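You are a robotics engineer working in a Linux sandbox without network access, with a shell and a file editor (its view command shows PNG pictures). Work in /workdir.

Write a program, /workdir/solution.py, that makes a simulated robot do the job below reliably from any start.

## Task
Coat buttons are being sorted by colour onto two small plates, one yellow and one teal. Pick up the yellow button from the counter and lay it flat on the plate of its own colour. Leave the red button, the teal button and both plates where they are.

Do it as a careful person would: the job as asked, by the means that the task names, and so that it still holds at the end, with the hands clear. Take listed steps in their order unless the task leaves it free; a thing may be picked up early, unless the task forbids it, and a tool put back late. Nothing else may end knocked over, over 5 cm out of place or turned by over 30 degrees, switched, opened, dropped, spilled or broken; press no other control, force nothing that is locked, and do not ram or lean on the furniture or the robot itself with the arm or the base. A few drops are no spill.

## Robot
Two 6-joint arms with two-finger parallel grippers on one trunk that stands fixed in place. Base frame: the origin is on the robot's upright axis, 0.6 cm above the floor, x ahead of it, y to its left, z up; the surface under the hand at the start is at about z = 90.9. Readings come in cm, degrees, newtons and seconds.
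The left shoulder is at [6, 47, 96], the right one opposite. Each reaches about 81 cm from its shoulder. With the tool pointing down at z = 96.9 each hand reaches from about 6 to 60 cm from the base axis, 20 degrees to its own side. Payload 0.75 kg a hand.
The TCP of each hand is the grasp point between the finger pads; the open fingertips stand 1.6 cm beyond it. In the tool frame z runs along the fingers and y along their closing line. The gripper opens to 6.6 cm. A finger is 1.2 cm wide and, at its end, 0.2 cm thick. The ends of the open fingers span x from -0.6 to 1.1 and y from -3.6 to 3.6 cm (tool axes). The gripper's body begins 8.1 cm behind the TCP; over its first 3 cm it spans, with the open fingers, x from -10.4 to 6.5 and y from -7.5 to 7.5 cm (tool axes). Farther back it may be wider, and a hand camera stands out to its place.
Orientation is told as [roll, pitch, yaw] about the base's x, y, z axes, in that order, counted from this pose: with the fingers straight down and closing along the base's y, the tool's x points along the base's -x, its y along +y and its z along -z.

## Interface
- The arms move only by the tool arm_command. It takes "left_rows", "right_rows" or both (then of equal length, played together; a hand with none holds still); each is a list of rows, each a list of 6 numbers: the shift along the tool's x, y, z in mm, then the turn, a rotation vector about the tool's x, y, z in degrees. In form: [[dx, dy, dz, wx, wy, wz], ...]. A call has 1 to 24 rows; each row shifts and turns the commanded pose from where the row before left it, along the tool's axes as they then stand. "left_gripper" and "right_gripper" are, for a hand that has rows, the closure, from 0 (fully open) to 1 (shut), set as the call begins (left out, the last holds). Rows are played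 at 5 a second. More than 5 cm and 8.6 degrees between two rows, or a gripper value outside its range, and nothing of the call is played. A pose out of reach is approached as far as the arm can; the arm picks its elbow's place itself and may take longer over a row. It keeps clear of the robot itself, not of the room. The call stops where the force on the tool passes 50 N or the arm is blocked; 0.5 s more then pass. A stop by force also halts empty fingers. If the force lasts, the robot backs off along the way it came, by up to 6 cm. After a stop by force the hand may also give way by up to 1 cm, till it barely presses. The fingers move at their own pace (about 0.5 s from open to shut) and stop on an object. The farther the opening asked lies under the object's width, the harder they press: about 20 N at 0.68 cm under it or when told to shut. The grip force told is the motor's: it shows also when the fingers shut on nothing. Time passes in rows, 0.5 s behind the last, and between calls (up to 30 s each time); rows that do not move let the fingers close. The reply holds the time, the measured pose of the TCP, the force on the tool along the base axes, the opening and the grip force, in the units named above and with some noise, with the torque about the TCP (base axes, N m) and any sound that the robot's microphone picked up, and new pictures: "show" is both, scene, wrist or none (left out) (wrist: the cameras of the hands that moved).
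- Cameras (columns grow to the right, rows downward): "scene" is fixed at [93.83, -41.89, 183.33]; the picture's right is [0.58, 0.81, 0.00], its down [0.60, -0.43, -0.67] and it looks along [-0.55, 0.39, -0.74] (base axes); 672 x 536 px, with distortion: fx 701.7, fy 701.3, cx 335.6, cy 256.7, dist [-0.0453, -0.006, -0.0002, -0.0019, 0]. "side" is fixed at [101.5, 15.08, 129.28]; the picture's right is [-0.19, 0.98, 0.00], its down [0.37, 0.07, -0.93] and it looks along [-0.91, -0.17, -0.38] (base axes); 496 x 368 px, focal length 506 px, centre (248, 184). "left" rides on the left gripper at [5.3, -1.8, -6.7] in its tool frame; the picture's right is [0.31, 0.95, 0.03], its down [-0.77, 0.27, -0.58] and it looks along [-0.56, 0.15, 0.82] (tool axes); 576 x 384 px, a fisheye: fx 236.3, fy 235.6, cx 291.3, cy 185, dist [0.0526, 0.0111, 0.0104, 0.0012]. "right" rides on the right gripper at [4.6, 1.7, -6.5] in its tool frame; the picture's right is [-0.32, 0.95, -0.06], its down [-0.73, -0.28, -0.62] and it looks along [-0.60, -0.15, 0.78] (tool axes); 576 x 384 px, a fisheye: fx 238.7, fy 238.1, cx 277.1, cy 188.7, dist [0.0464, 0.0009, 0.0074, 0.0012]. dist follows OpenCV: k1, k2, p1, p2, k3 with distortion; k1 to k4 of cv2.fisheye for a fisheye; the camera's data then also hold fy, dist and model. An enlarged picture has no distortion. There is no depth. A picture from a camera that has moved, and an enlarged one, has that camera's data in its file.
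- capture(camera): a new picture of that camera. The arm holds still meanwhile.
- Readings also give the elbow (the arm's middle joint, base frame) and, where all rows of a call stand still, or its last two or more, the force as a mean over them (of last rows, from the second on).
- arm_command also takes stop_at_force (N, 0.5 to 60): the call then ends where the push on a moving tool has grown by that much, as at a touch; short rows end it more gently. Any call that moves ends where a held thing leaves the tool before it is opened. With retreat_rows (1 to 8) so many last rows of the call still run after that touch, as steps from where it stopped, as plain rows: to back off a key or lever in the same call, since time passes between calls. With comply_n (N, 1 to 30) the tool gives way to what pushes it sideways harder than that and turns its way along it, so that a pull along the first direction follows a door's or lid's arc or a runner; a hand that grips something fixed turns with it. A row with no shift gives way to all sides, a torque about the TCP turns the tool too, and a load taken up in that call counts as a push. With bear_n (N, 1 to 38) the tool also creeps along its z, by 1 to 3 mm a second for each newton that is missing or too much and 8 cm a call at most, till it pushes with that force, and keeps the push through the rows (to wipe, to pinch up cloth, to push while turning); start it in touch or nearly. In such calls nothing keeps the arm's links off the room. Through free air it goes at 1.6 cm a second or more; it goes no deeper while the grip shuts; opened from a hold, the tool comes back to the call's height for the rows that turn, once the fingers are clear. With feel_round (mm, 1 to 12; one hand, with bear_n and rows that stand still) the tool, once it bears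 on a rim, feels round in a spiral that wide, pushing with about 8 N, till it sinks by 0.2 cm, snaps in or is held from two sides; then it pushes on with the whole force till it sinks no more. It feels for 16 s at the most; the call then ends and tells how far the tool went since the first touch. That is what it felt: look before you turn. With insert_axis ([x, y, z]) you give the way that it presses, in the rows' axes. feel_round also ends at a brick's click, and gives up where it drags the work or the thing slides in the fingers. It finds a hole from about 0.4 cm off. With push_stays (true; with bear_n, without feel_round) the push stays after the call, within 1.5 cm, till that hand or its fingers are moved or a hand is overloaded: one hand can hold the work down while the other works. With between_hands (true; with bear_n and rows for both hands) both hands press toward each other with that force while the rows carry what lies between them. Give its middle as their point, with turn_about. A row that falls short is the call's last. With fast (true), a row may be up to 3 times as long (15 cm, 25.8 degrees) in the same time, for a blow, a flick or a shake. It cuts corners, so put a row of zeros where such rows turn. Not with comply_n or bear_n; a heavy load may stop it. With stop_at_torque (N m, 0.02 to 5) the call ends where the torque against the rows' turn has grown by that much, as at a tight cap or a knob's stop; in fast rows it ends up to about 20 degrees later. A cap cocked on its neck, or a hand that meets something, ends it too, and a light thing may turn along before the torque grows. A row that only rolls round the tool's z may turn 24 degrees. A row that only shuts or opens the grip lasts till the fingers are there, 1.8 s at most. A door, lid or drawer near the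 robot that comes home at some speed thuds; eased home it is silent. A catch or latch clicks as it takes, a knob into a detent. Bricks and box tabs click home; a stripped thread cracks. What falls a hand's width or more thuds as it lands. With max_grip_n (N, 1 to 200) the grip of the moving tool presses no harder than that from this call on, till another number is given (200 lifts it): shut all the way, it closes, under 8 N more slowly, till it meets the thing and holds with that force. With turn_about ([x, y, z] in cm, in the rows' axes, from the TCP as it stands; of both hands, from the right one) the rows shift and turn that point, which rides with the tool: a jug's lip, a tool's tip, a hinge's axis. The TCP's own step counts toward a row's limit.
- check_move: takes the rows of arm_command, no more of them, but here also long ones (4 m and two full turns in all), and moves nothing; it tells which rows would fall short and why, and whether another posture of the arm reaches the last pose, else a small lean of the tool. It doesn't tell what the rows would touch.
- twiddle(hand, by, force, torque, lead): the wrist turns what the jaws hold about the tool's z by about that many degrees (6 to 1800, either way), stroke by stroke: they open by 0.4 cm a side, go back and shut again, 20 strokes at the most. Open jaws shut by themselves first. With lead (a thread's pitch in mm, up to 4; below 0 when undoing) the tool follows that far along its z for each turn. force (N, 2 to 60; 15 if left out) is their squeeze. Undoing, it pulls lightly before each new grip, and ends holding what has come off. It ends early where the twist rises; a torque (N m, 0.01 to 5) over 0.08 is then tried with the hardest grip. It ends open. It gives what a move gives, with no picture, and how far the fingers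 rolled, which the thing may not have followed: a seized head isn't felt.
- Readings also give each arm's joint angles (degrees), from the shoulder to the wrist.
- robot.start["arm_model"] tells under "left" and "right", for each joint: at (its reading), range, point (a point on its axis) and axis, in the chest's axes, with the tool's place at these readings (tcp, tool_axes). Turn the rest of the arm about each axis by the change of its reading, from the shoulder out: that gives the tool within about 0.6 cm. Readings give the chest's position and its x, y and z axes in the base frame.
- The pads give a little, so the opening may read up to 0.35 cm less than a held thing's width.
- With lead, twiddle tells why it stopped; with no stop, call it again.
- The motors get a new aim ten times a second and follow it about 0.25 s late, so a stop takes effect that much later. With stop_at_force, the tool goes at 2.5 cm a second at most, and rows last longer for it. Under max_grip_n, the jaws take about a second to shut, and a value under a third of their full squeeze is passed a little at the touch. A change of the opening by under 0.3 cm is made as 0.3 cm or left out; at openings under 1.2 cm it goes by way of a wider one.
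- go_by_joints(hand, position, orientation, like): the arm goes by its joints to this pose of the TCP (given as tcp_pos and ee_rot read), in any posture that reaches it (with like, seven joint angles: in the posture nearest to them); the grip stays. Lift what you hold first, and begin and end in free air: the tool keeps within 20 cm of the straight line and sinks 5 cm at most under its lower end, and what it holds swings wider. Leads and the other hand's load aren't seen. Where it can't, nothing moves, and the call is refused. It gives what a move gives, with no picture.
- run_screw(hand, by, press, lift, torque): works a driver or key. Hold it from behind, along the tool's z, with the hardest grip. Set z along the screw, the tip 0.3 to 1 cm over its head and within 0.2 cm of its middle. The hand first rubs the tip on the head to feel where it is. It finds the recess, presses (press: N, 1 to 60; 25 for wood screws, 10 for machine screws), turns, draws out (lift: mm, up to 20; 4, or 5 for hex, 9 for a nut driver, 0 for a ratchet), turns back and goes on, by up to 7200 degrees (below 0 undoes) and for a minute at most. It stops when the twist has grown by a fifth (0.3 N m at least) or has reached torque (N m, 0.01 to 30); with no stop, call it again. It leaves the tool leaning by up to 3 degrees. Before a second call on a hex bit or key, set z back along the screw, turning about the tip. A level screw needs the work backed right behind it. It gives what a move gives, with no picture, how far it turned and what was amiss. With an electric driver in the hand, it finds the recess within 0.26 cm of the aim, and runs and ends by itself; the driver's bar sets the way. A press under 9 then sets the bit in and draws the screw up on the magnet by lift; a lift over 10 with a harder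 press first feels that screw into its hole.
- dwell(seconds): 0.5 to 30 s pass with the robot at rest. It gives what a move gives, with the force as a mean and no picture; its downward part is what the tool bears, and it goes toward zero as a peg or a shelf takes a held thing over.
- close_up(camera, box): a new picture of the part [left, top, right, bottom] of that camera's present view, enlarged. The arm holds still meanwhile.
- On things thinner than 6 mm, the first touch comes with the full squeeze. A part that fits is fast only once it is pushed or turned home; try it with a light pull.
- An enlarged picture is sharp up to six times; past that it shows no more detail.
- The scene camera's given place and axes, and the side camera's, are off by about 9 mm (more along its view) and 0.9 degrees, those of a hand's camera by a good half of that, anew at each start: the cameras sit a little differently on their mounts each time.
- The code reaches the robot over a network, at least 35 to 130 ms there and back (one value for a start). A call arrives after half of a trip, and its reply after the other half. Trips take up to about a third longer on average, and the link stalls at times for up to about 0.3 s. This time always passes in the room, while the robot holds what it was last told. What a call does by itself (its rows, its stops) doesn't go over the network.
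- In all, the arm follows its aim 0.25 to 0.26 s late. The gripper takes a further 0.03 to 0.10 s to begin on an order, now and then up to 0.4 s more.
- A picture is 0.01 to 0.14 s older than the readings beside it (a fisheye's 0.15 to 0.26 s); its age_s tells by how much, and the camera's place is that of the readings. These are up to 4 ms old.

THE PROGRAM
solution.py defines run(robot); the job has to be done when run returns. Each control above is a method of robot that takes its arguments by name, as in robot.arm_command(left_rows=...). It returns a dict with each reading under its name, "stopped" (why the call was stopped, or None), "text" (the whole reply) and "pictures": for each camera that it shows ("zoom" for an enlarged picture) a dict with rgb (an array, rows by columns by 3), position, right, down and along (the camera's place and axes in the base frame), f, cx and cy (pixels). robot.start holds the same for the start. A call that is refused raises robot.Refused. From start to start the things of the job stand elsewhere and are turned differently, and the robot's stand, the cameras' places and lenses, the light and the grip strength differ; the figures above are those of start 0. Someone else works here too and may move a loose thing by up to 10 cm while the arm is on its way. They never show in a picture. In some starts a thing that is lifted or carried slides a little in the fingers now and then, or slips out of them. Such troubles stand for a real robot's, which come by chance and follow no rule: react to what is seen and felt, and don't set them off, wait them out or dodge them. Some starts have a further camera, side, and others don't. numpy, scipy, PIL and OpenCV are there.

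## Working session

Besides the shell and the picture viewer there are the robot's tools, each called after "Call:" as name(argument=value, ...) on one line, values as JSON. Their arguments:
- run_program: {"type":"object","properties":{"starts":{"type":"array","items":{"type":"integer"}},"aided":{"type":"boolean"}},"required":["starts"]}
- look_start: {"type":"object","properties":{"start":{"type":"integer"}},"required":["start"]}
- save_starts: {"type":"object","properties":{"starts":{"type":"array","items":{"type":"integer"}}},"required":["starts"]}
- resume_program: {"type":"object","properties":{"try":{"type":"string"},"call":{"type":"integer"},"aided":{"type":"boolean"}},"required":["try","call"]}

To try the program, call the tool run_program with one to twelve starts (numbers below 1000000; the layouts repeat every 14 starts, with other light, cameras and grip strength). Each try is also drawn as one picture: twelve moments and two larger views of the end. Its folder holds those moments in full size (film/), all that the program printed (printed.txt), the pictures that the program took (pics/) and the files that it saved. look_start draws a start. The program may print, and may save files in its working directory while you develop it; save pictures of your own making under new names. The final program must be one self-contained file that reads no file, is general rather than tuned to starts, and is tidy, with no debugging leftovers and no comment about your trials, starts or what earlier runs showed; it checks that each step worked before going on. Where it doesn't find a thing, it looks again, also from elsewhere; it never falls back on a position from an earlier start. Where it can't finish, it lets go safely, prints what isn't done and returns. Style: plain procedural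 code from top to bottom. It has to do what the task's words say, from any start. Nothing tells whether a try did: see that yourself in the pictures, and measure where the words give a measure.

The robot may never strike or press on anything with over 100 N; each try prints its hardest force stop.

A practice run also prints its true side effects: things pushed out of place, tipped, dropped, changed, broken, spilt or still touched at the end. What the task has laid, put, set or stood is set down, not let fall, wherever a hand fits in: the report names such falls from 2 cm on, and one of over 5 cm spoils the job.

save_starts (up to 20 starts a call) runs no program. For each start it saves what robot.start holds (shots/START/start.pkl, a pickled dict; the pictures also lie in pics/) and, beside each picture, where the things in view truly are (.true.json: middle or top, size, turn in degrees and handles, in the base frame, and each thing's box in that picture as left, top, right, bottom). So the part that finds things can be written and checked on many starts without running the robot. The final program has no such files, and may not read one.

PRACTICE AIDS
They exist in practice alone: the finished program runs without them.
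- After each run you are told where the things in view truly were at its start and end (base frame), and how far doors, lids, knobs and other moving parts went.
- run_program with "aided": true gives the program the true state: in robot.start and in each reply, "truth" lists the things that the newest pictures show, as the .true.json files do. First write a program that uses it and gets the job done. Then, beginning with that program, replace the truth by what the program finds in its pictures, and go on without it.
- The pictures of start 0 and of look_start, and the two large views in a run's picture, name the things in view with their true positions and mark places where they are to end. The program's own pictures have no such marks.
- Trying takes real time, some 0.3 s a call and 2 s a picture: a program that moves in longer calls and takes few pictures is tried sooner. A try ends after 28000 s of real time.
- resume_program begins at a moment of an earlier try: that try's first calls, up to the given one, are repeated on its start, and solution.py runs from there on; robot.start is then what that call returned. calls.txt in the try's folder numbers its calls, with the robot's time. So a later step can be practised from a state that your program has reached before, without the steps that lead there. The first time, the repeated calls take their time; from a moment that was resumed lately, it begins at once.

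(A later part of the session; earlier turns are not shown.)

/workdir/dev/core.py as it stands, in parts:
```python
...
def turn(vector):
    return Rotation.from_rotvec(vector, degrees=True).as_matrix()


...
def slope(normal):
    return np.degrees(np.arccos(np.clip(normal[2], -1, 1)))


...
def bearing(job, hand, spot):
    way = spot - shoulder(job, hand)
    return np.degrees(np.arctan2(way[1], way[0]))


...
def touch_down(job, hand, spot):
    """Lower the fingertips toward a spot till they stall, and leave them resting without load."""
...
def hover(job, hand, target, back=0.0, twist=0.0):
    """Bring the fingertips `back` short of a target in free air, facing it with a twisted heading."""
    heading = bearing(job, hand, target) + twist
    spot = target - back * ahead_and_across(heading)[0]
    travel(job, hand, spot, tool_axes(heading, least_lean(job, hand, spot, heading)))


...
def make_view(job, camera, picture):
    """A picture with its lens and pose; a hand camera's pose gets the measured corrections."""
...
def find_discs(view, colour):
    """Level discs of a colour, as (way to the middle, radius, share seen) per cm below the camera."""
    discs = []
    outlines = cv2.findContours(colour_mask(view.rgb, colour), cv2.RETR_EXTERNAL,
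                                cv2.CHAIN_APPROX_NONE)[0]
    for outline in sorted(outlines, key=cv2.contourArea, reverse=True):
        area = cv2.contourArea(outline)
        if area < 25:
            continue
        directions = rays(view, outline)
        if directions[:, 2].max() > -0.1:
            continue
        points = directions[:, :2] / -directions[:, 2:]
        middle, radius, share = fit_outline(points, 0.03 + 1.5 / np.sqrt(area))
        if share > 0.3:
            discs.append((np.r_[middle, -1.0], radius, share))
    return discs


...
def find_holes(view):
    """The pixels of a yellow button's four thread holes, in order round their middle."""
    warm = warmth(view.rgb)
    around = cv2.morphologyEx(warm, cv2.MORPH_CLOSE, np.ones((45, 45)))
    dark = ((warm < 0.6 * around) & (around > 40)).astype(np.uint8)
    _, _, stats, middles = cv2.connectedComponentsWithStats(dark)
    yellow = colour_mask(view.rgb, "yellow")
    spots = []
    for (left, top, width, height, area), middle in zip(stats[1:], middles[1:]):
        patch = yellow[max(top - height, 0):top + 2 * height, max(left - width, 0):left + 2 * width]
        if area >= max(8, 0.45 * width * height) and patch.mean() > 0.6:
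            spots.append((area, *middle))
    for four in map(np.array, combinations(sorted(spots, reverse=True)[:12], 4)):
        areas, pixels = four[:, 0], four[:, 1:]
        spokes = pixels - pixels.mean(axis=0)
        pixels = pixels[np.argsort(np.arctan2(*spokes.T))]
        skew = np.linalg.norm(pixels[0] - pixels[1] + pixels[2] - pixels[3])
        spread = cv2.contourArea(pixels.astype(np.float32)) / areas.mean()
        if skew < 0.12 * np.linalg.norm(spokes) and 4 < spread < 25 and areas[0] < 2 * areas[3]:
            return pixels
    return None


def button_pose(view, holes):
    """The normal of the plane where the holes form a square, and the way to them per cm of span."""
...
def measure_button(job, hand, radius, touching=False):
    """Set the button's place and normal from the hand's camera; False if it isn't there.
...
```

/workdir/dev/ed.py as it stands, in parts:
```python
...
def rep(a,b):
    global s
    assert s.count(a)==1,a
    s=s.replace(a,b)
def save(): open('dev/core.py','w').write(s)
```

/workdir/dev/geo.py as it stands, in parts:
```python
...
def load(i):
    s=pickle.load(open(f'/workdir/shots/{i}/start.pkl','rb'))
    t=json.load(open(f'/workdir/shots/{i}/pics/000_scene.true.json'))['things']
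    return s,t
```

```bash
cd /workdir && cat -n dev/core.py | sed -n 420,820p; cat dev/tail.py; cat dev/ed.py; cat dev/sum.sh; cat dev/pm.py
```

```text
   420	    plane = np.column_stack([[pitch, 0, 0], [0, pitch, 0], corner - view.position])
   421	    plan = cv2.warpPerspective(cv2.GaussianBlur(view.rgb, (5, 5), 0),
   422	                               view.matrix @ view.axes.T @ plane, (size, size),
   423	                               flags=cv2.INTER_LINEAR | cv2.WARP_INVERSE_MAP)
   424	    down, right = np.gradient(cv2.GaussianBlur(np.log(plan.sum(axis=2) + 30.0), (0, 0), 1.2))
   425	    edges = (right + 1j * down) ** 2 / (right ** 2 + down ** 2 + 0.004 ** 2)
   426	    spokes = np.add.outer(1j * np.arange(-32, 33), np.arange(-32, 33)) * pitch
   427	    rings = [np.exp(-2j * np.angle(spokes)) * (abs(abs(spokes) - radius) < pitch)
   428	             for radius in BUTTON_RADIUS * np.array([0.9, 1.0, 1.1, 1.2])]
   429	    roundness = np.max([fftconvolve(edges, ring / abs(ring).sum(), "same").real
   430	                        for ring in rings], axis=0)
   431	    roundness *= cv2.erode(colour_mask(plan, "yellow"), np.ones((21, 21)))
   432	    if roundness.max() < 0.72:
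   433	        return None
   434	    row, column = np.argwhere(roundness > roundness.max() - 0.02).mean(axis=0)
   435	    return corner + pitch * np.array([column, row, 0])
   436	
   437	
   438	def find_mount_error(job, hand, view):
   439	    """How far the hand camera sits from its given place (tool axes), from both fingertips."""
   440	    yellow = cv2.morphologyEx(colour_mask(view.rgb, "yellow"), cv2.MORPH_OPEN, np.ones((5, 5)))
   441	    if yellow.mean() < 0.1:
   442	        return None
   443	    warm = warmth(view.rgb)
   444	    bright = warm > 0.5 * np.median(warm[yellow > 0])
   445	    backdrop = cv2.fillConvexPoly(np.zeros_like(yellow),
   446	                                  cv2.convexHull(cv2.findNonZero(yellow * bright)), 1)
   447	    fingers = cv2.morphologyEx(cv2.erode(backdrop, np.ones((15, 15))) * ~bright,
   448	                               cv2.MORPH_OPEN, np.ones((5, 5)))
   449	    outlines = cv2.findContours(fingers, cv2.RETR_EXTERNAL, cv2.CHAIN_APPROX_NONE)[0]
   450	    if len(outlines) < 2:
   451	        return None
   452	    axes = job.tilt[hand] @ tool_pose(job, hand)[1]
   453	    ends = []
   454	    for outline in sorted(outlines, key=cv2.contourArea)[-2:]:
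   455	        ways = rays(view, outline) @ axes
   456	        ways /= np.hypot(ways[:, :1], ways[:, 2:])
   457	        ends.append(ways[ways[:, 0] > ways[:, 0].max() - 0.003].mean(axis=0))
   458	    apart = opening(job, hand) + TIP_THICKNESS
   459	    to_tips = np.mean(ends, axis=0) * apart / np.linalg.norm(ends[0] - ends[1])
   460	    error = (fingertips(job, hand) - view.position) @ axes - to_tips
   461	    level_ends = abs(ends[0][0] - ends[1][0]) < 0.015
   462	    return error if level_ends and np.linalg.norm(error) < 2.5 else None
   463	
   464	
   465	def sight_button(job, wide, spot, radius):
   466	    """Look closely near a spot for the yellow button; gives what button_pose gives, or None."""
   467	    close = look_closely(job, wide, spot, radius)
   468	    if close is None:
   469	        return None
   470	    holes = find_holes(close)
   471	    if holes is not None:
   472	        return button_pose(close, holes)
   473	    middle = find_plain_face(close, spot) if wide.camera in HANDS else None
   474	    return None if middle is None else (UP, (middle - close.position) / job.hole_span)
   475	
   476	
   477	# ---------------------------------------------------------------- finding the things
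   478	
   479	def cameras(job):
   480	    """The working hand's camera first, then the fixed ones, then the rest."""
   481	    order = [job.hand, "scene", "side", *HANDS]
   482	    return [camera for camera in dict.fromkeys(order) if camera in job.robot.start["pictures"]]
   483	
   484	
   485	def survey(job):
   486	    """Find the yellow plate, and the counter's height with it, where several cameras agree."""
   487	    sightings = []
   488	    for hand in (None, *HANDS):
   489	        if hand:
   490	            park(job, hand)
   491	        for camera in cameras(job):
   492	            sightings += [(camera, middle) for middle in range_plates(job, look(job, camera))]
   493	        groups = [{camera: other for camera, other in sightings
   494	                   if np.linalg.norm(other - middle) < 4.5} for _, middle in sightings]
   495	        best = max(groups, key=len, default={})
   496	        if len(best) > 1:
   497	            job.plate = np.median(list(best.values()), axis=0)
   498	            job.level = job.plate[2] - PLATE_HEIGHT
   499	            return
   500	    raise Unfinished("the yellow plate was not found")
   501	
   502	
   503	def update_plate(job, view):
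   504	    """Follow the plate; a distant camera, being less exact, only tells whether it has been moved."""
   505	    near = view.camera == job.hand
   506	    for middle in find_plates(job, view, "yellow", 0.3 if near else 0.6):
   507	        moved = flat_distance(middle, job.plate)
   508	        if moved < 2 * PLATE_RADIUS:
   509	            if near or moved > 4:
   510	                job.plate = middle
   511	            return True
   512	    return False
   513	
   514	
   515	def look_for_plate(job):
   516	    return any(update_plate(job, look(job, camera)) for camera in cameras(job))
   517	
   518	
   519	def spot_button(job, view):
   520	    """Where this view shows the yellow button, on the counter or at its plate; else None."""
   521	    update_plate(job, view)
   522	    places = [(spot, 3) for spot in find_buttons(job, view, "yellow")[:3]]
   523	    places.append((at_height(job.plate, job.level + PLATE_HEIGHT / 2), PLATE_RADIUS + 3))
   524	    for place, radius in places:
   525	        sighting = sight_button(job, view, place, radius)
   526	        if sighting:
   527	            way = sighting[1]
   528	            return view.position + way * (place[2] - view.position[2]) / way[2]
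   529	    return None
   530	
   531	
   532	def search_button(job):
   533	    """Look with every camera, and again with the hands elsewhere, till the button is found."""
   534	    first, second = sorted(HANDS, key=lambda hand: hand != job.hand)
   535	    moves = [(None, None)] + [(first, 9)] * (first == job.hand) + [(first, None), (second, None)]
   536	    moves += [(hand, back) for hand in (first, second) for back in (22, 13, 4, None)]
   537	    for hand, back in moves:
   538	        if back:
   539	            beyond = max(flat_distance(shoulder(job, hand), job.plate) - 62, 0)
   540	            hover(job, hand, at_height(job.plate, job.level + 14), back + beyond)
   541	        elif hand:
   542	            park(job, hand)
   543	        for camera in cameras(job):
   544	            job.button = spot_button(job, look(job, camera))
   545	            if job.button is not None:
   546	                return
   547	    raise Unfinished("the yellow button was not found")
   548	
   549	
   550	# ---------------------------------------------------------------- the steps of the job
   551	
   552	def choose_hand(job):
   553	    """Take the hand that reaches button and plate most upright, and park the other."""
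   554	    if job.hand and flat_distance(job.button, job.plate) < PLATE_RADIUS + 3:
   555	        return
   556	    strain = {hand: max(least_lean(job, hand, job.button), least_lean(job, hand, job.plate) - 12)
   557	              for hand in HANDS}
   558	    job.hand, other = sorted(HANDS, key=lambda hand: strain[hand] - 4 * (hand == job.hand))
   559	    if flat_distance(fingertips(job, other), shoulder(job, other)) > 27:
   560	        park(job, other)
   561	
   562	
   563	def calibrate(job, hand):
   564	    """Show the fingertips to the hand's camera against the yellow plate."""
   565	    set_opening(job, hand, RELEASE_OPENING)
   566	    for height, twist in ((9, 0), (8, 0), (8, 30), (8, -30), (7, 0)):
   567	        target = at_height(job.plate, job.level + height)
   568	        slant = 27 + min(least_lean(job, hand, target), 24)
   569	        hover(job, hand, target, (height - PLATE_HEIGHT) * np.tan(np.radians(slant)), twist)
   570	        wide = look(job, hand)
   571	        error = find_mount_error(job, hand, look_closely(job, wide, fingertips(job, hand), 3.6))
   572	        if error is not None:
   573	            job.mount[hand] = error
   574	            update_plate(job, wide)
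   575	            return
   576	        look_for_plate(job)
   577	    job.mount[hand] = np.zeros(3)
   578	
   579	
   580	def measure_button(job, hand, radius, touching=False):
   581	    """Set the button's place and normal from the hand's camera; False if it isn't there.
   582	
   583	    A button that lies free on the counter is level, so it also shows how the hand is truly
   584	    tilted, and, with the fingertips touching beside it, how large it truly is.
   585	    """
   586	    wide = look(job, hand)
   587	    sighting = sight_button(job, wide, job.button, radius)
   588	    if not sighting:
   589	        return False
   590	    normal, way = sighting
   591	    tips = fingertips(job, hand)
   592	    spot = wide.position + way * job.hole_span
   593	    free = (flat_distance(spot, job.plate) > PLATE_RADIUS + 3 or
   594	            any(flat_distance(spot, disc) < 2 for disc in find_buttons(job, wide, "yellow")))
   595	    if free and slope(normal) < 14:
   596	        span = (normal @ (tips - wide.position) + BUTTON_HEIGHT) / (normal @ way)
   597	        if touching and abs(span / HOLE_SPAN - 1) < 0.12:
   598	            job.hole_span = span
   599	        levelling = turn(np.degrees(np.cross(normal, UP)))
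   600	        job.tilt[hand] = levelling @ job.tilt[hand]
   601	        spot, normal = tips + levelling @ (wide.position + way * job.hole_span - tips), UP
   602	        job.level = spot[2] - BUTTON_HEIGHT
   603	    job.button, job.button_normal = spot, normal
   604	    return True
   605	
   606	
   607	def inspect_button(job, hand, twist):
   608	    """Measure button and plate from just above the button, and note what lies around them."""
   609	    hover(job, hand, at_height(job.button, job.level + 7), 1.5, twist)
   610	    set_opening(job, hand, PICK_OPENING)
   611	    if not measure_button(job, hand, 6):
   612	        return False
   613	    view = look(job, hand)
   614	    update_plate(job, view)
   615	    job.neighbours = [(plate, PLATE_RADIUS) for plate in find_plates(job, view, "teal", 0.3)]
   616	    job.neighbours += [(button, BUTTON_RADIUS) for button in find_buttons(job, view, "red")]
   617	    job.neighbours.append((job.plate, PLATE_RADIUS))
   618	    return True
   619	
   620	
   621	def lies_in_well(job):
   622	    return slope(job.button_normal) < 6 and flat_distance(job.button, job.plate) < WELL_RADIUS - 1
   623	
   624	
   625	def lies_on_counter(job):
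   626	    return (flat_distance(job.button, job.plate) > WELL_RADIUS + 2 and
   627	            job.button[2] < job.level + PLATE_HEIGHT - 0.6)
   628	
   629	
   630	def plan_grip(job, hand, twist):
   631	    """The heading and lean that keep the hand upright and the fingers off their neighbours."""
   632	    place_lean = least_lean(job, hand, place_spot(job, hand))
   633	    options = []
   634	    for swing in range(-75, 76, 15):
   635	        heading = bearing(job, hand, job.button) + swing
   636	        lean = max(least_lean(job, hand, job.button, heading), min(place_lean - 12, 18))
   637	        ahead, across = ahead_and_across(heading)
   638	        if lies_on_counter(job):
   639	            fingers = [job.button + side * (PICK_OPENING / 2 + 0.2 * rise) * across
   640	                       - rise * np.tan(np.radians(lean)) * ahead
   641	                       for side in (-1, 1) for rise in (0, PLATE_HEIGHT)]
   642	            crowding = max(0, *(radius + 1.2 - flat_distance(finger, middle)
   643	                                for finger in fingers for middle, radius in job.neighbours))
   644	        else:
   645	            crowding = abs(across @ (job.button - job.plate)) / WELL_RADIUS
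   646	        if lean <= MAX_LEAN:
   647	            options.append((lean + 0.1 * abs(swing - twist) + 40 * crowding, heading, lean))
   648	    if not options or place_lean > MAX_LEAN:
   649	        raise Unfinished("the button or the plate is out of reach")
   650	    return min(options)[1:]
   651	
   652	
   653	def level_axes(job, hand, heading, lean, normal=UP):
   654	    """The tool axes to ask for so that both fingertips truly stand equally high over a surface."""
   655	    normal = job.tilt[hand].T @ normal
   656	    roll = -np.degrees(np.arctan2(normal @ ahead_and_across(heading)[1], normal[2]))
   657	    return tool_axes(heading, lean, np.clip(roll, -15, 15))
   658	
   659	
   660	def grip_spot(job, hand):
   661	    """Where the fingertips' corner goes so that the pads' lowest part meets the button's middle."""
   662	    axes = job.tilt[hand] @ tool_pose(job, hand)[1]
   663	    lean = max(-axes[:, 0] @ job.button_normal, 0.01)
   664	    ahead = unit(np.cross(axes[:, 1], UP))
   665	    return job.button - BUTTON_HEIGHT * job.button_normal - min(0.45, 0.1 / lean) * ahead
   666	
   667	
   668	def finger_roll(job, hand):
   669	    """By how much the line between the fingertips truly slopes against the button's face."""
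   670	    return np.degrees(job.tilt[hand] @ tool_pose(job, hand)[1][:, 1] @ job.button_normal)
   671	
   672	
   673	def duck_under_rim(job, hand, spot):
   674	    """Where the plate's rim is in the way down to a spot, go down outside the rim first."""
   675	    overlap = PLATE_RADIUS + 2 - flat_distance(spot, job.plate)
   676	    if overlap > 0:
   677	        outside = spot + overlap * unit(at_height(spot - job.plate, 0))
   678	        for height in (PLATE_HEIGHT + 1.3, 1.0):
   679	            settle(job, hand, outside + height * UP, 0.3)
   680	
   681	
   682	def straddle_button(job, hand, twist):
   683	    """Stand the open fingertips on either side of the button; False if that did not work."""
   684	    planned = job.button
   685	    heading, lean = plan_grip(job, hand, twist)
   686	    ahead, across = ahead_and_across(heading)
   687	    for attempt in range(5):
   688	        travel(job, hand, job.button + 3.3 * UP - 0.4 * ahead,
   689	               level_axes(job, hand, heading, lean + 4, job.button_normal))
   690	        if not measure_button(job, hand, 2.5) or flat_distance(job.button, planned) > 2:
   691	            return False
   692	        if attempt == 0 and abs(finger_roll(job, hand)) > 1.3:
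   693	            continue
   694	        spot = grip_spot(job, hand)
   695	        if lies_on_counter(job):
   696	            duck_under_rim(job, hand, spot)
   697	        settle(job, hand, spot + 1.2 * UP, 0.15)
   698	        if not touch_down(job, hand, spot) or not measure_button(job, hand, 2.2, touching=True):
   699	            return False
   700	        miss = grip_spot(job, hand) - fingertips(job, hand)
   701	        errors = np.abs([miss @ ahead, miss @ across, miss[2], finger_roll(job, hand)])
   702	        if (errors < [0.25, 0.35, 0.3, 2.5 + 0.3 * attempt]).all():
   703	            return True
   704	        nudge(job, hand, 2 * UP)
   705	    return False
   706	
   707	
   708	def pick_up(job, hand, twist):
   709	    if not straddle_button(job, hand, twist):
   710	        return False
   711	    job.grip_lean = np.degrees(np.arcsin(-tool_pose(job, hand)[1][:, 0] @ job.button_normal))
   712	    set_opening(job, hand, 0.0)
   713	    if opening(job, hand) < 1.6 * BUTTON_RADIUS:
   714	        return False
   715	    settle(job, hand, at_height(fingertips(job, hand), job.level + CARRY_HEIGHT), 1.0)
   716	    return holds_button(job, hand)
   717	
   718	
   719	def place_spot(job, hand):
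   720	    """The middle of the plate's well, or a little short of it at a long reach."""
   721	    middle = at_height(job.plate, job.level + WELL_HEIGHT)
   722	    short = 0.4 + np.clip((least_lean(job, hand, middle) - 18) / 5, 0, 1.8)
   723	    return middle - short * ahead_and_across(bearing(job, hand, middle))[0]
   724	
   725	
   726	def lay_down(job, hand):
   727	    """Carry the button low to the plate and set it down on the well's floor, unless it slips out."""
   728	    for _ in range(8):
   729	        seen = look_for_plate(job)
   730	        spot = place_spot(job, hand)
   731	        heading = bearing(job, hand, spot)
   732	        if not seen:
   733	            spot = fingertips(job, hand) - 3 * ahead_and_across(heading)[0]
   734	        distance = flat_distance(spot, fingertips(job, hand))
   735	        above = at_height(spot, job.level + CARRY_HEIGHT)
   736	        lean = max(least_lean(job, hand, above), job.grip_lean + 3)
   737	        if distance > 1:
   738	            travel(job, hand, above, level_axes(job, hand, heading, lean), holding=True)
   739	        if not holds_button(job, hand):
   740	            return
   741	        if seen and distance < 4.5:
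   742	            if touch_down(job, hand, spot) and fingertips(job, hand)[2] < spot[2] + 1.3:
   743	                return
   744	            settle(job, hand, above, 1.0)
   745	    raise Unfinished("the button could not be brought down on the yellow plate")
   746	
   747	
   748	def let_go(job, hand):
   749	    """Open the fingers a little wider than the button and lift them clear of the plates."""
   750	    if opening(job, hand) < RELEASE_OPENING - 0.3:
   751	        set_opening(job, hand, RELEASE_OPENING)
   752	    rise = job.level + 5 - fingertips(job, hand)[2]
   753	    if rise > 1:
   754	        nudge(job, hand, UP * rise)
   755	
   756	
   757	def move_button(job):
   758	    """Find the button and move it, again and again till it is seen lying flat in the well."""
   759	    for twist in (0, 0, 0, 30, -30, 0, 45, -45, 0, 0):
   760	        search_button(job)
   761	        choose_hand(job)
   762	        hand = job.hand
   763	        if hand not in job.mount:
   764	            calibrate(job, hand)
   765	        if not inspect_button(job, hand, twist):
   766	            continue
   767	        if lies_in_well(job):
   768	            hover(job, hand, at_height(job.plate, job.level + 14), 10)
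   769	            return
   770	        if pick_up(job, hand, twist):
   771	            lay_down(job, hand)
   772	        let_go(job, hand)
   773	    raise Unfinished("the attempts are used up")
   774	
   775	
   776	def give_up(job, hand):
   777	    """Set down whatever is held right below the hand, and clear the hand."""
   778	    try:
   779	        if holds_button(job, hand):
   780	            touch_down(job, hand, at_height(fingertips(job, hand), job.level))
   781	        let_go(job, hand)
   782	    except job.robot.Refused as reason:
   783	        print(f"Not done: the {hand} hand is not clear ({reason}).")
   784	
   785	
   786	def run(robot):
   787	    job = SimpleNamespace(
   788	        robot=robot, now=dict(robot.start), hand=None, mount={}, hole_span=HOLE_SPAN,
   789	        lag={hand: np.zeros(7) for hand in HANDS}, tilt={hand: np.eye(3) for hand in HANDS})
   790	    try:
   791	        survey(job)
   792	        move_button(job)
   793	        print("The yellow button lies flat on the yellow plate.")
   794	    except (Unfinished, robot.Refused) as reason:
   795	        print(f"Not done: the yellow button is not laid on the yellow plate ({reason}).")
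   796	        if job.hand:
   797	            give_up(job, job.hand)


# ======== development logging (not part of the final program)
import pickle as _pk, traceback as _tb, sys as _sys
np.set_printoptions(precision=2,suppress=True,linewidth=200)
_LOG=[]; _F=[None]; _J=[None]
def _say(*a): print(*a,file=_F[0],flush=True)
class _Rec:
    def __init__(s,r): s.r=r; s.start=r.start; s.Refused=r.Refused; _LOG.append(('start','',{},r.start))
    def __getattr__(s,n):
        def f(**k):
            r=getattr(s.r,n)(**k); st=[x.name for x in _tb.extract_stack() if x.name not in('f','w','drive','nudge','look','look_closely','<genexpr>')]; tag=st[-1]
            _LOG.append((n,'/'.join(st[-2:]),k,r))
            if n=='arm_command':
                h='left' if 'left_rows' in k else 'right'; j=SimpleNamespace(now=r)
                _say('   .%3d %-11s'%(len(_LOG)-1,tag),h[0],'t%.0f'%r['t'],fingertips(j,h),r[h+'_ee_rot'],'Fz',r[h+'_ft_force'][2],'w',r[h+'_gripper_width'],r[h+'_grasp_force'],r['stopped'] or '',r.get('sound',''))
            return r
        return f
def _wrap(n):
    g=globals()[n]
    def w(job,*a,**k):
        _J[0]=job; r=g(job,*a,**k); x=''
        if n=='measure_button' and r: x='btn %s miss %s tilt %s span %.3f slope %.1f r %.1f'%(job.button,grip_spot(job,job.hand)-fingertips(job,job.hand),turn_vector(job.tilt[job.hand]),job.hole_span,slope(job.button_normal),flat_distance(job.button,job.plate))+' roll %.1f'%np.degrees((job.tilt[job.hand]@tool_pose(job,job.hand)[1])[2,1])
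        if n in('range_plate','update_plate'): x='%s %s'%(a[0].camera,getattr(job,'plate',None))
        if n=='survey': x=job.plate
        if n=='spot_button': x=a[0].camera
        if n=='touch_down': x='expected %.2f got %.2f'%(a[1][2],fingertips(job,a[0])[2])
        if n=='choose_hand': x=job.hand
        _say('%3d'%(len(_LOG)-1),n,r,x); return r
    globals()[n]=w
for _n in 'survey update_plate spot_button choose_hand find_mount_error measure_button plan_grip touch_down pick_up lay_down lies_in_well'.split(): _wrap(_n)
_run=globals().get('experiment',run)
def run(robot):
    _F[0]=open('log.txt','w')
    try: _run(_Rec(robot))
    finally: _pk.dump(_LOG,open('log.pkl','wb'))
s=open('dev/core.py').read()
def swap(a,b,new):
    global s
    i=s.index(a); j=s.index(b,i) if b else len(s)
    s=s[:i]+new+s[j:]
def rep(a,b):
    global s
    assert s.count(a)==1,a
    s=s.replace(a,b)
def save(): open('dev/core.py','w').write(s)
for d in "$@"; do echo == $d; awk '/^##/{printf "%s  | before: %s\n",$0,acc; acc=""} /touch_down (True|False)/{acc=acc"t"} /pick_up False/{acc=acc"F"$1" "} /pick_up True/{acc=acc"P"$1" "} /held thing left/{acc=acc"(slip)"} /measure_button False/{acc=acc"m"} END{if(acc)print acc}' $d/log.txt | sed 's/  */ /g'; done
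import cv2,glob,sys,numpy as np,pickle
# pm.py run cols size idx...   (log indices; none = all pictures)
L=pickle.load(open(sys.argv[1]+'/log.pkl','rb')); c=int(sys.argv[2]); S=int(sys.argv[3])
idx=[int(x) for x in sys.argv[4:]] or [i for i,e in enumerate(L) if e[0] in('capture','close_up')]
t=[]
for i in idx:
    for n,p in L[i][3]['pictures'].items():
        im=np.ascontiguousarray(np.array(p['rgb'],np.uint8)[:,:,::-1]); k=S/max(im.shape[:2]); im=cv2.resize(im,None,fx=k,fy=k,interpolation=cv2.INTER_AREA)
        T=np.zeros((S,S,3),np.uint8); T[:im.shape[0],:im.shape[1]]=im[:S,:S]; t.append(cv2.putText(T,f'{i} {n}',(4,14),0,0.45,(0,255,0)))
t+=[t[0]*0]*(-len(t)%c)
cv2.imwrite('/tmp/m.png',np.vstack([np.hstack(t[i:i+c]) for i in range(0,len(t),c)]))
```

```bash
cd /workdir && ls runs | tail -20; grep -n -E "^ ?(7[0-9]|8[0-9]|49[0-9]) " runs/012_start47/log.txt | head -30; python3 dev/pm.py runs/012_start47 2 500 79 80 496 497
```

```text
006_start1
007_start1
008_start1
009_start42
009_start44
009_start45
009_start46
009_start47
009_start50
009_start52
009_start53
009_start54
009_start55
010_start47
011_start47
011_start54
011_start7
012_start47
012_start54
012_start7
80: 78 touch_down True expected 91.13 got 91.10
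81: 80 measure_button True btn [ 38.83  15.26 100.61] miss [-6.1   3.16  9.3 ] tilt [-2.67  3.48 -0.  ] span 0.814 slope 57.8 r 6.5 roll 0.6
84: 84 measure_button True btn [44.34 12.35 90.99] miss [  5.54  -3.15 -13.36] tilt [-2.67  3.48 -0.  ] span 0.814 slope 2.6 r 0.3 roll -19.3
501:493 measure_button True btn [48.82 12.17 91.63] miss [ 0.96 -0.86 -6.44] tilt [-3.9   2.28 -0.07] span 0.815 slope 1.1 r 0.1 roll -4.4
502:494 update_plate True left [48.77 12.25 92.67]
503:494 plan_grip (np.float64(-39.133126741318605), 3) 
505:497 measure_button True btn [ 44.46  14.68 100.47] miss [-4.28  2.67  5.8 ] tilt [-3.9   2.28 -0.07] span 0.815 slope 63.1 r 4.9 roll 0.0
506:497 pick_up False 
508:499 update_plate True left [48.76 12.21 92.67]
```

View /tmp/m.png

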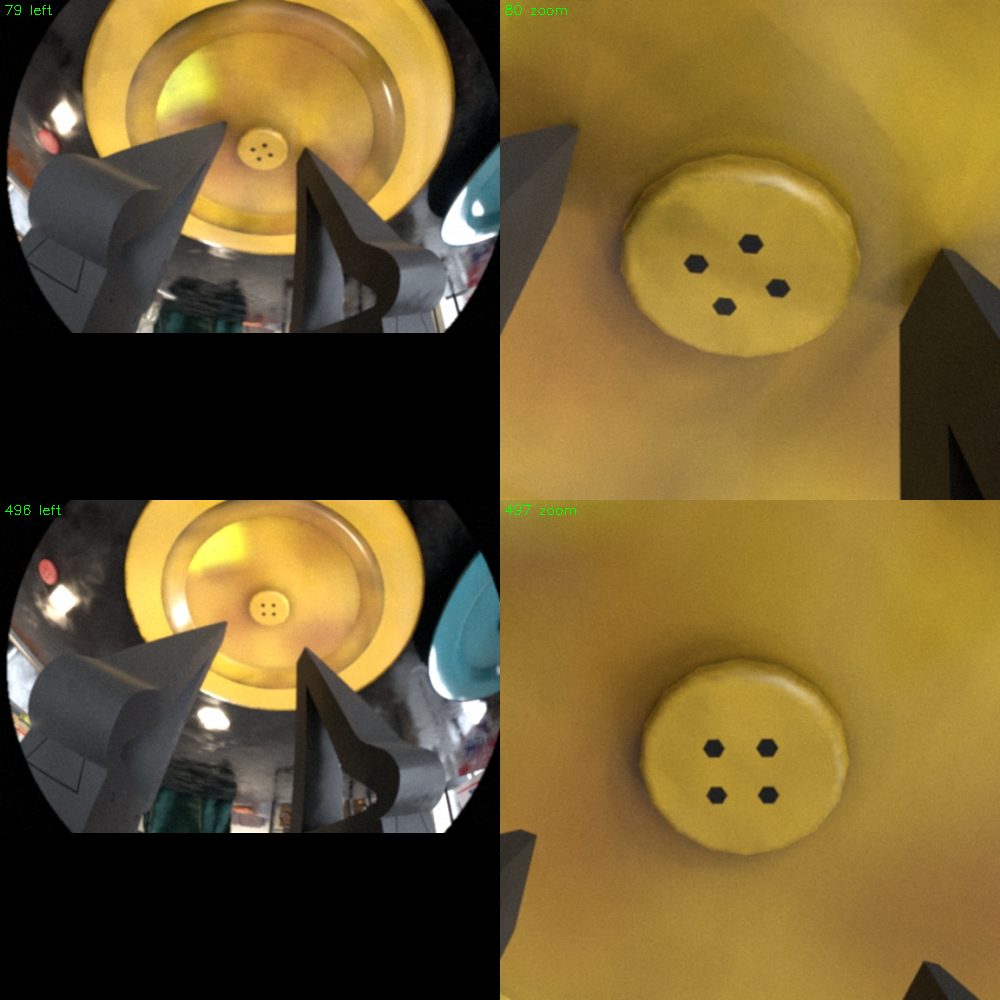

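```bash
cd /workdir && cat dev/views.py; cat > dev/t6.py <<'E'
import sys,pickle; sys.path.insert(0,'dev')
from core import *
np.set_printoptions(precision=3,suppress=True)
L=pickle.load(open('runs/012_start47/log.pkl','rb'))
for i in (80,497):
    now={}
    for e in L[:i+1]:
        if e[0] in('start','arm_command'): now.update(e[3])
    job=SimpleNamespace(now=now,mount={},tilt={'left':turn([-2.67,3.48,0]) if i==80 else turn([-3.9,2.28,-0.07])})
    v=make_view(job,'left',L[i][3]['pictures']['zoom'])
    h=find_holes(v); print(h); n,w=button_pose(v,h); print(n,slope(n),w)
E
python3 dev/t6.py
```

```text
import sys,pickle,glob,json,re,numpy as np
sys.path.insert(0,'dev')
from core import *
np.set_printoptions(precision=2,suppress=True,linewidth=200)
def truth(s):
    T=[]
    for c in('scene','left','right','side'):
        d=json.load(open(f'shots/{s%14}/pics/000_{c}.true.json')); T+=d if isinstance(d,list) else d.get('things',d)
    p=[t for t in T if t['name']=='used plate'][0]
    return np.array(p['centre'])+[0,0,1]
def mk(start): return SimpleNamespace(now=dict(start),hand=None,mount={},tilt={h:np.eye(3) for h in HANDS},hole_span=0.8)
def views(runs=()):
    for s in range(40):
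        st=pickle.load(open(f'shots/{s}/start.pkl','rb')); job=mk(st)
        for c,p in st['pictures'].items(): yield f's{s}',job,make_view(job,c,p),truth(s)
    for d in runs:
        L=pickle.load(open(d+'/log.pkl','rb')); job=mk(L[0][3]); s=int(d.split('start')[1])
        for i,(n,tag,k,r) in enumerate(L):
            if n=='arm_command': job.now.update(r)
            if n=='capture': yield f'r{s}:{i}',job,make_view(job,k['camera'],r['pictures'][k['camera']]),truth(s)
[[225.647 303.543]
 [  6.898 355.002]
 [319.801 331.612]
 [515.809 296.32 ]]
[ 0.817 -0.218  0.533] 57.76756860160913 [-1.268  0.72   1.873]
[[307.476 285.129]
 [245.918 285.939]
 [497.52  542.784]
 [533.886 567.806]]
[ 0.288 -0.844  0.453] 63.09498065693455 [ 1.335 -0.42  -1.997]
```

```bash
cd /workdir && cat > dev/t6.py <<'E'
import sys,pickle,glob; sys.path.insert(0,'dev')
from core import *
np.set_printoptions(precision=3,suppress=True,linewidth=200)
R=[]
for d in sorted(glob.glob('runs/*/log.pkl')):
    try: L=pickle.load(open(d,'rb'))
    except Exception as e: continue
    for i,e in enumerate(L):
        if len(e)==4 and e[0]=='close_up':
            v=SimpleNamespace(rgb=np.ascontiguousarray(e[3]['pictures']['zoom']['rgb'],np.uint8))
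            h=find_holes(v)
            if h is None: R.append((d,i,e[2]['camera'],e[1],None,None,None)); continue
            l,w=np.linalg.svd(h-h.mean(0),compute_uv=False); sk=np.linalg.norm(h[0]-h[1]+h[2]-h[3])
            R.append((d,i,e[2]['camera'],e[1],l/w,sk/w,l))
pickle.dump(R,open(sys.argv[1],'wb'))
for c in('left','right','scene','side'):
    X=np.array([r[4:] for r in R if r[2]==c and r[4]]); print(c,len(X),sum(r[2]==c for r in R))
    if len(X): print(np.percentile(X,[0,50,90,99,100],axis=0).T)
for r in R:
    if r[4] and (r[4]>2.2 or r[5]>0.12): print(r)
E
python3 dev/t6.py /tmp/h_old.pkl
```

```text
left 206 349
[[  1.012   1.132   1.397  12.537  21.543]
 [  0.004   0.039   0.059   0.998   1.322]
 [ 16.578  59.333  76.276 367.963 403.112]]
right 15 30
[[ 1.172  1.654  1.803  1.904  1.919]
 [ 0.029  0.058  0.082  0.095  0.097]
 [20.581 60.716 69.978 72.104 72.273]]
scene 19 33
[[ 1.175  1.387  1.807  1.816  1.818]
 [ 0.002  0.013  0.015  0.023  0.025]
 [22.437 27.916 31.777 37.959 37.959]]
side 2 9
[[ 2.237  2.241  2.244  2.245  2.245]
 [ 0.018  0.02   0.022  0.022  0.022]
 [14.876 15.984 16.87  17.07  17.092]]
('runs/004_start6/log.pkl', 40, 'left', 'placed', np.float64(21.543045595594762), np.float64(0.7257679219571909), np.float64(403.1119032493889))
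('runs/005_start7/log.pkl', 6, 'side', 'spot_button/sight_button', np.float64(2.2373428879398616), np.float64(0.022420801708078118), np.float64(14.875622651814997))
('runs/009_start50/log.pkl', 8, 'side', 'spot_button/sight_button', np.float64(2.24462841413185), np.float64(0.017713583524254214), np.float64(17.092033157705924))
('runs/012_start47/log.pkl', 80, 'left', 'measure_button/sight_button', np.float64(13.243605822560633), np.float64(1.0040115746941054), np.float64(368.05694423033566))
('runs/012_start47/log.pkl', 179, 'left', 'measure_button/sight_button', np.float64(10.804646572562575), np.float64(0.8873893614350744), np.float64(369.16860338225786))
('runs/012_start47/log.pkl', 396, 'left', 'measure_button/sight_button', np.float64(12.628554834266549), np.float64(1.3224749702033765), np.float64(366.1821155367174))
('runs/012_start47/log.pkl', 497, 'left', 'measure_button/sight_button', np.float64(10.781577779878539), np.float64(1.0722316303687085), np.float64(362.81084756339413))
```

```bash
cd /workdir && cp dev/core.py dev/core_v3.py && cat > /tmp/e.py <<'E'
import sys; sys.path.insert(0,'dev')
from ed import *
rep('''        skew = np.linalg.norm(pixels[0] - pixels[1] + pixels[2] - pixels[3])
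        spread = cv2.contourArea(pixels.astype(np.float32)) / areas.mean()
        if skew < 0.12 * np.linalg.norm(spokes) and 4 < spread < 25 and areas[0] < 2 * areas[3]:
            return pixels
''','''        length, width = np.linalg.svd(spokes, compute_uv=False)
        skew = np.linalg.norm(pixels[0] - pixels[1] + pixels[2] - pixels[3])
        square = skew < 0.17 * width and length < 4 * width
        if square and 4 < length * width / areas.mean() < 25 and areas[0] < 2 * areas[3]:
            return pixels
''')
rep('''        if not touch_down(job, hand, spot) or not measure_button(job, hand, 2.2, touching=True):
            return False
''','''        if not touch_down(job, hand, spot):
            return False
        measure_button(job, hand, 2.2, touching=True)
''')
rep('''"""Bring the fingertips `back` short of a target in free air, facing it with a twisted heading."""''','''"""Bring the fingertips `back` short of a target in free air, heading `twist` off its bearing."""''')
rep('''"""Level discs of a colour, as (way to the middle, radius, share seen) per cm below the camera."""''','''"""Level discs of a colour: (way to the middle, radius, share seen) per cm of depth."""''')
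rep('''"""Follow the plate; a distant camera, being less exact, only tells whether it has been moved."""''','''"""Follow the plate; a distant camera, being less exact, only tells if it has been moved."""''')
rep('''"""Bring the fingertips `back` short of a target in free air, heading `twist` off its bearing."""''','''"""Bring the fingertips `back` short of a target in free air, turned `twist` from facing it."""''')
rep('''"""Carry the button low to the plate and set it down on the well's floor, unless it slips out."""''','''"""Carry the button low to the plate and set it on the well's floor, unless it slips out."""''')
save()
E
python3 /tmp/e.py; python3 dev/lint.py dev/core.py; python3 dev/t6.py /tmp/h_new.pkl
```

```text
dups []
unused ['run']
undefined give_up reason
undefined run reason
long [] 800
left 206 349
[[ 1.012  1.132  1.363  1.686  1.82 ]
 [ 0.004  0.039  0.058  0.078  0.084]
 [16.578 59.333 73.659 96.012 98.413]]
right 15 30
[[ 1.172  1.654  1.803  1.904  1.919]
 [ 0.029  0.058  0.082  0.095  0.097]
 [20.581 60.716 69.978 72.104 72.273]]
scene 19 33
[[ 1.175  1.387  1.807  1.816  1.818]
 [ 0.002  0.013  0.015  0.023  0.025]
 [22.437 27.916 31.777 37.959 37.959]]
side 2 9
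[[ 2.237  2.241  2.244  2.245  2.245]
 [ 0.018  0.02   0.022  0.022  0.022]
 [14.876 15.984 16.87  17.07  17.092]]
('runs/005_start7/log.pkl', 6, 'side', 'spot_button/sight_button', np.float64(2.2373428879398616), np.float64(0.022420801708078118), np.float64(14.875622651814997))
('runs/009_start50/log.pkl', 8, 'side', 'spot_button/sight_button', np.float64(2.24462841413185), np.float64(0.017713583524254214), np.float64(17.092033157705924))
```

```bash
cd /workdir && cat dev/core.py dev/tail.py > solution.py && python3 -c "import solution"
```

```text
(no output)
```

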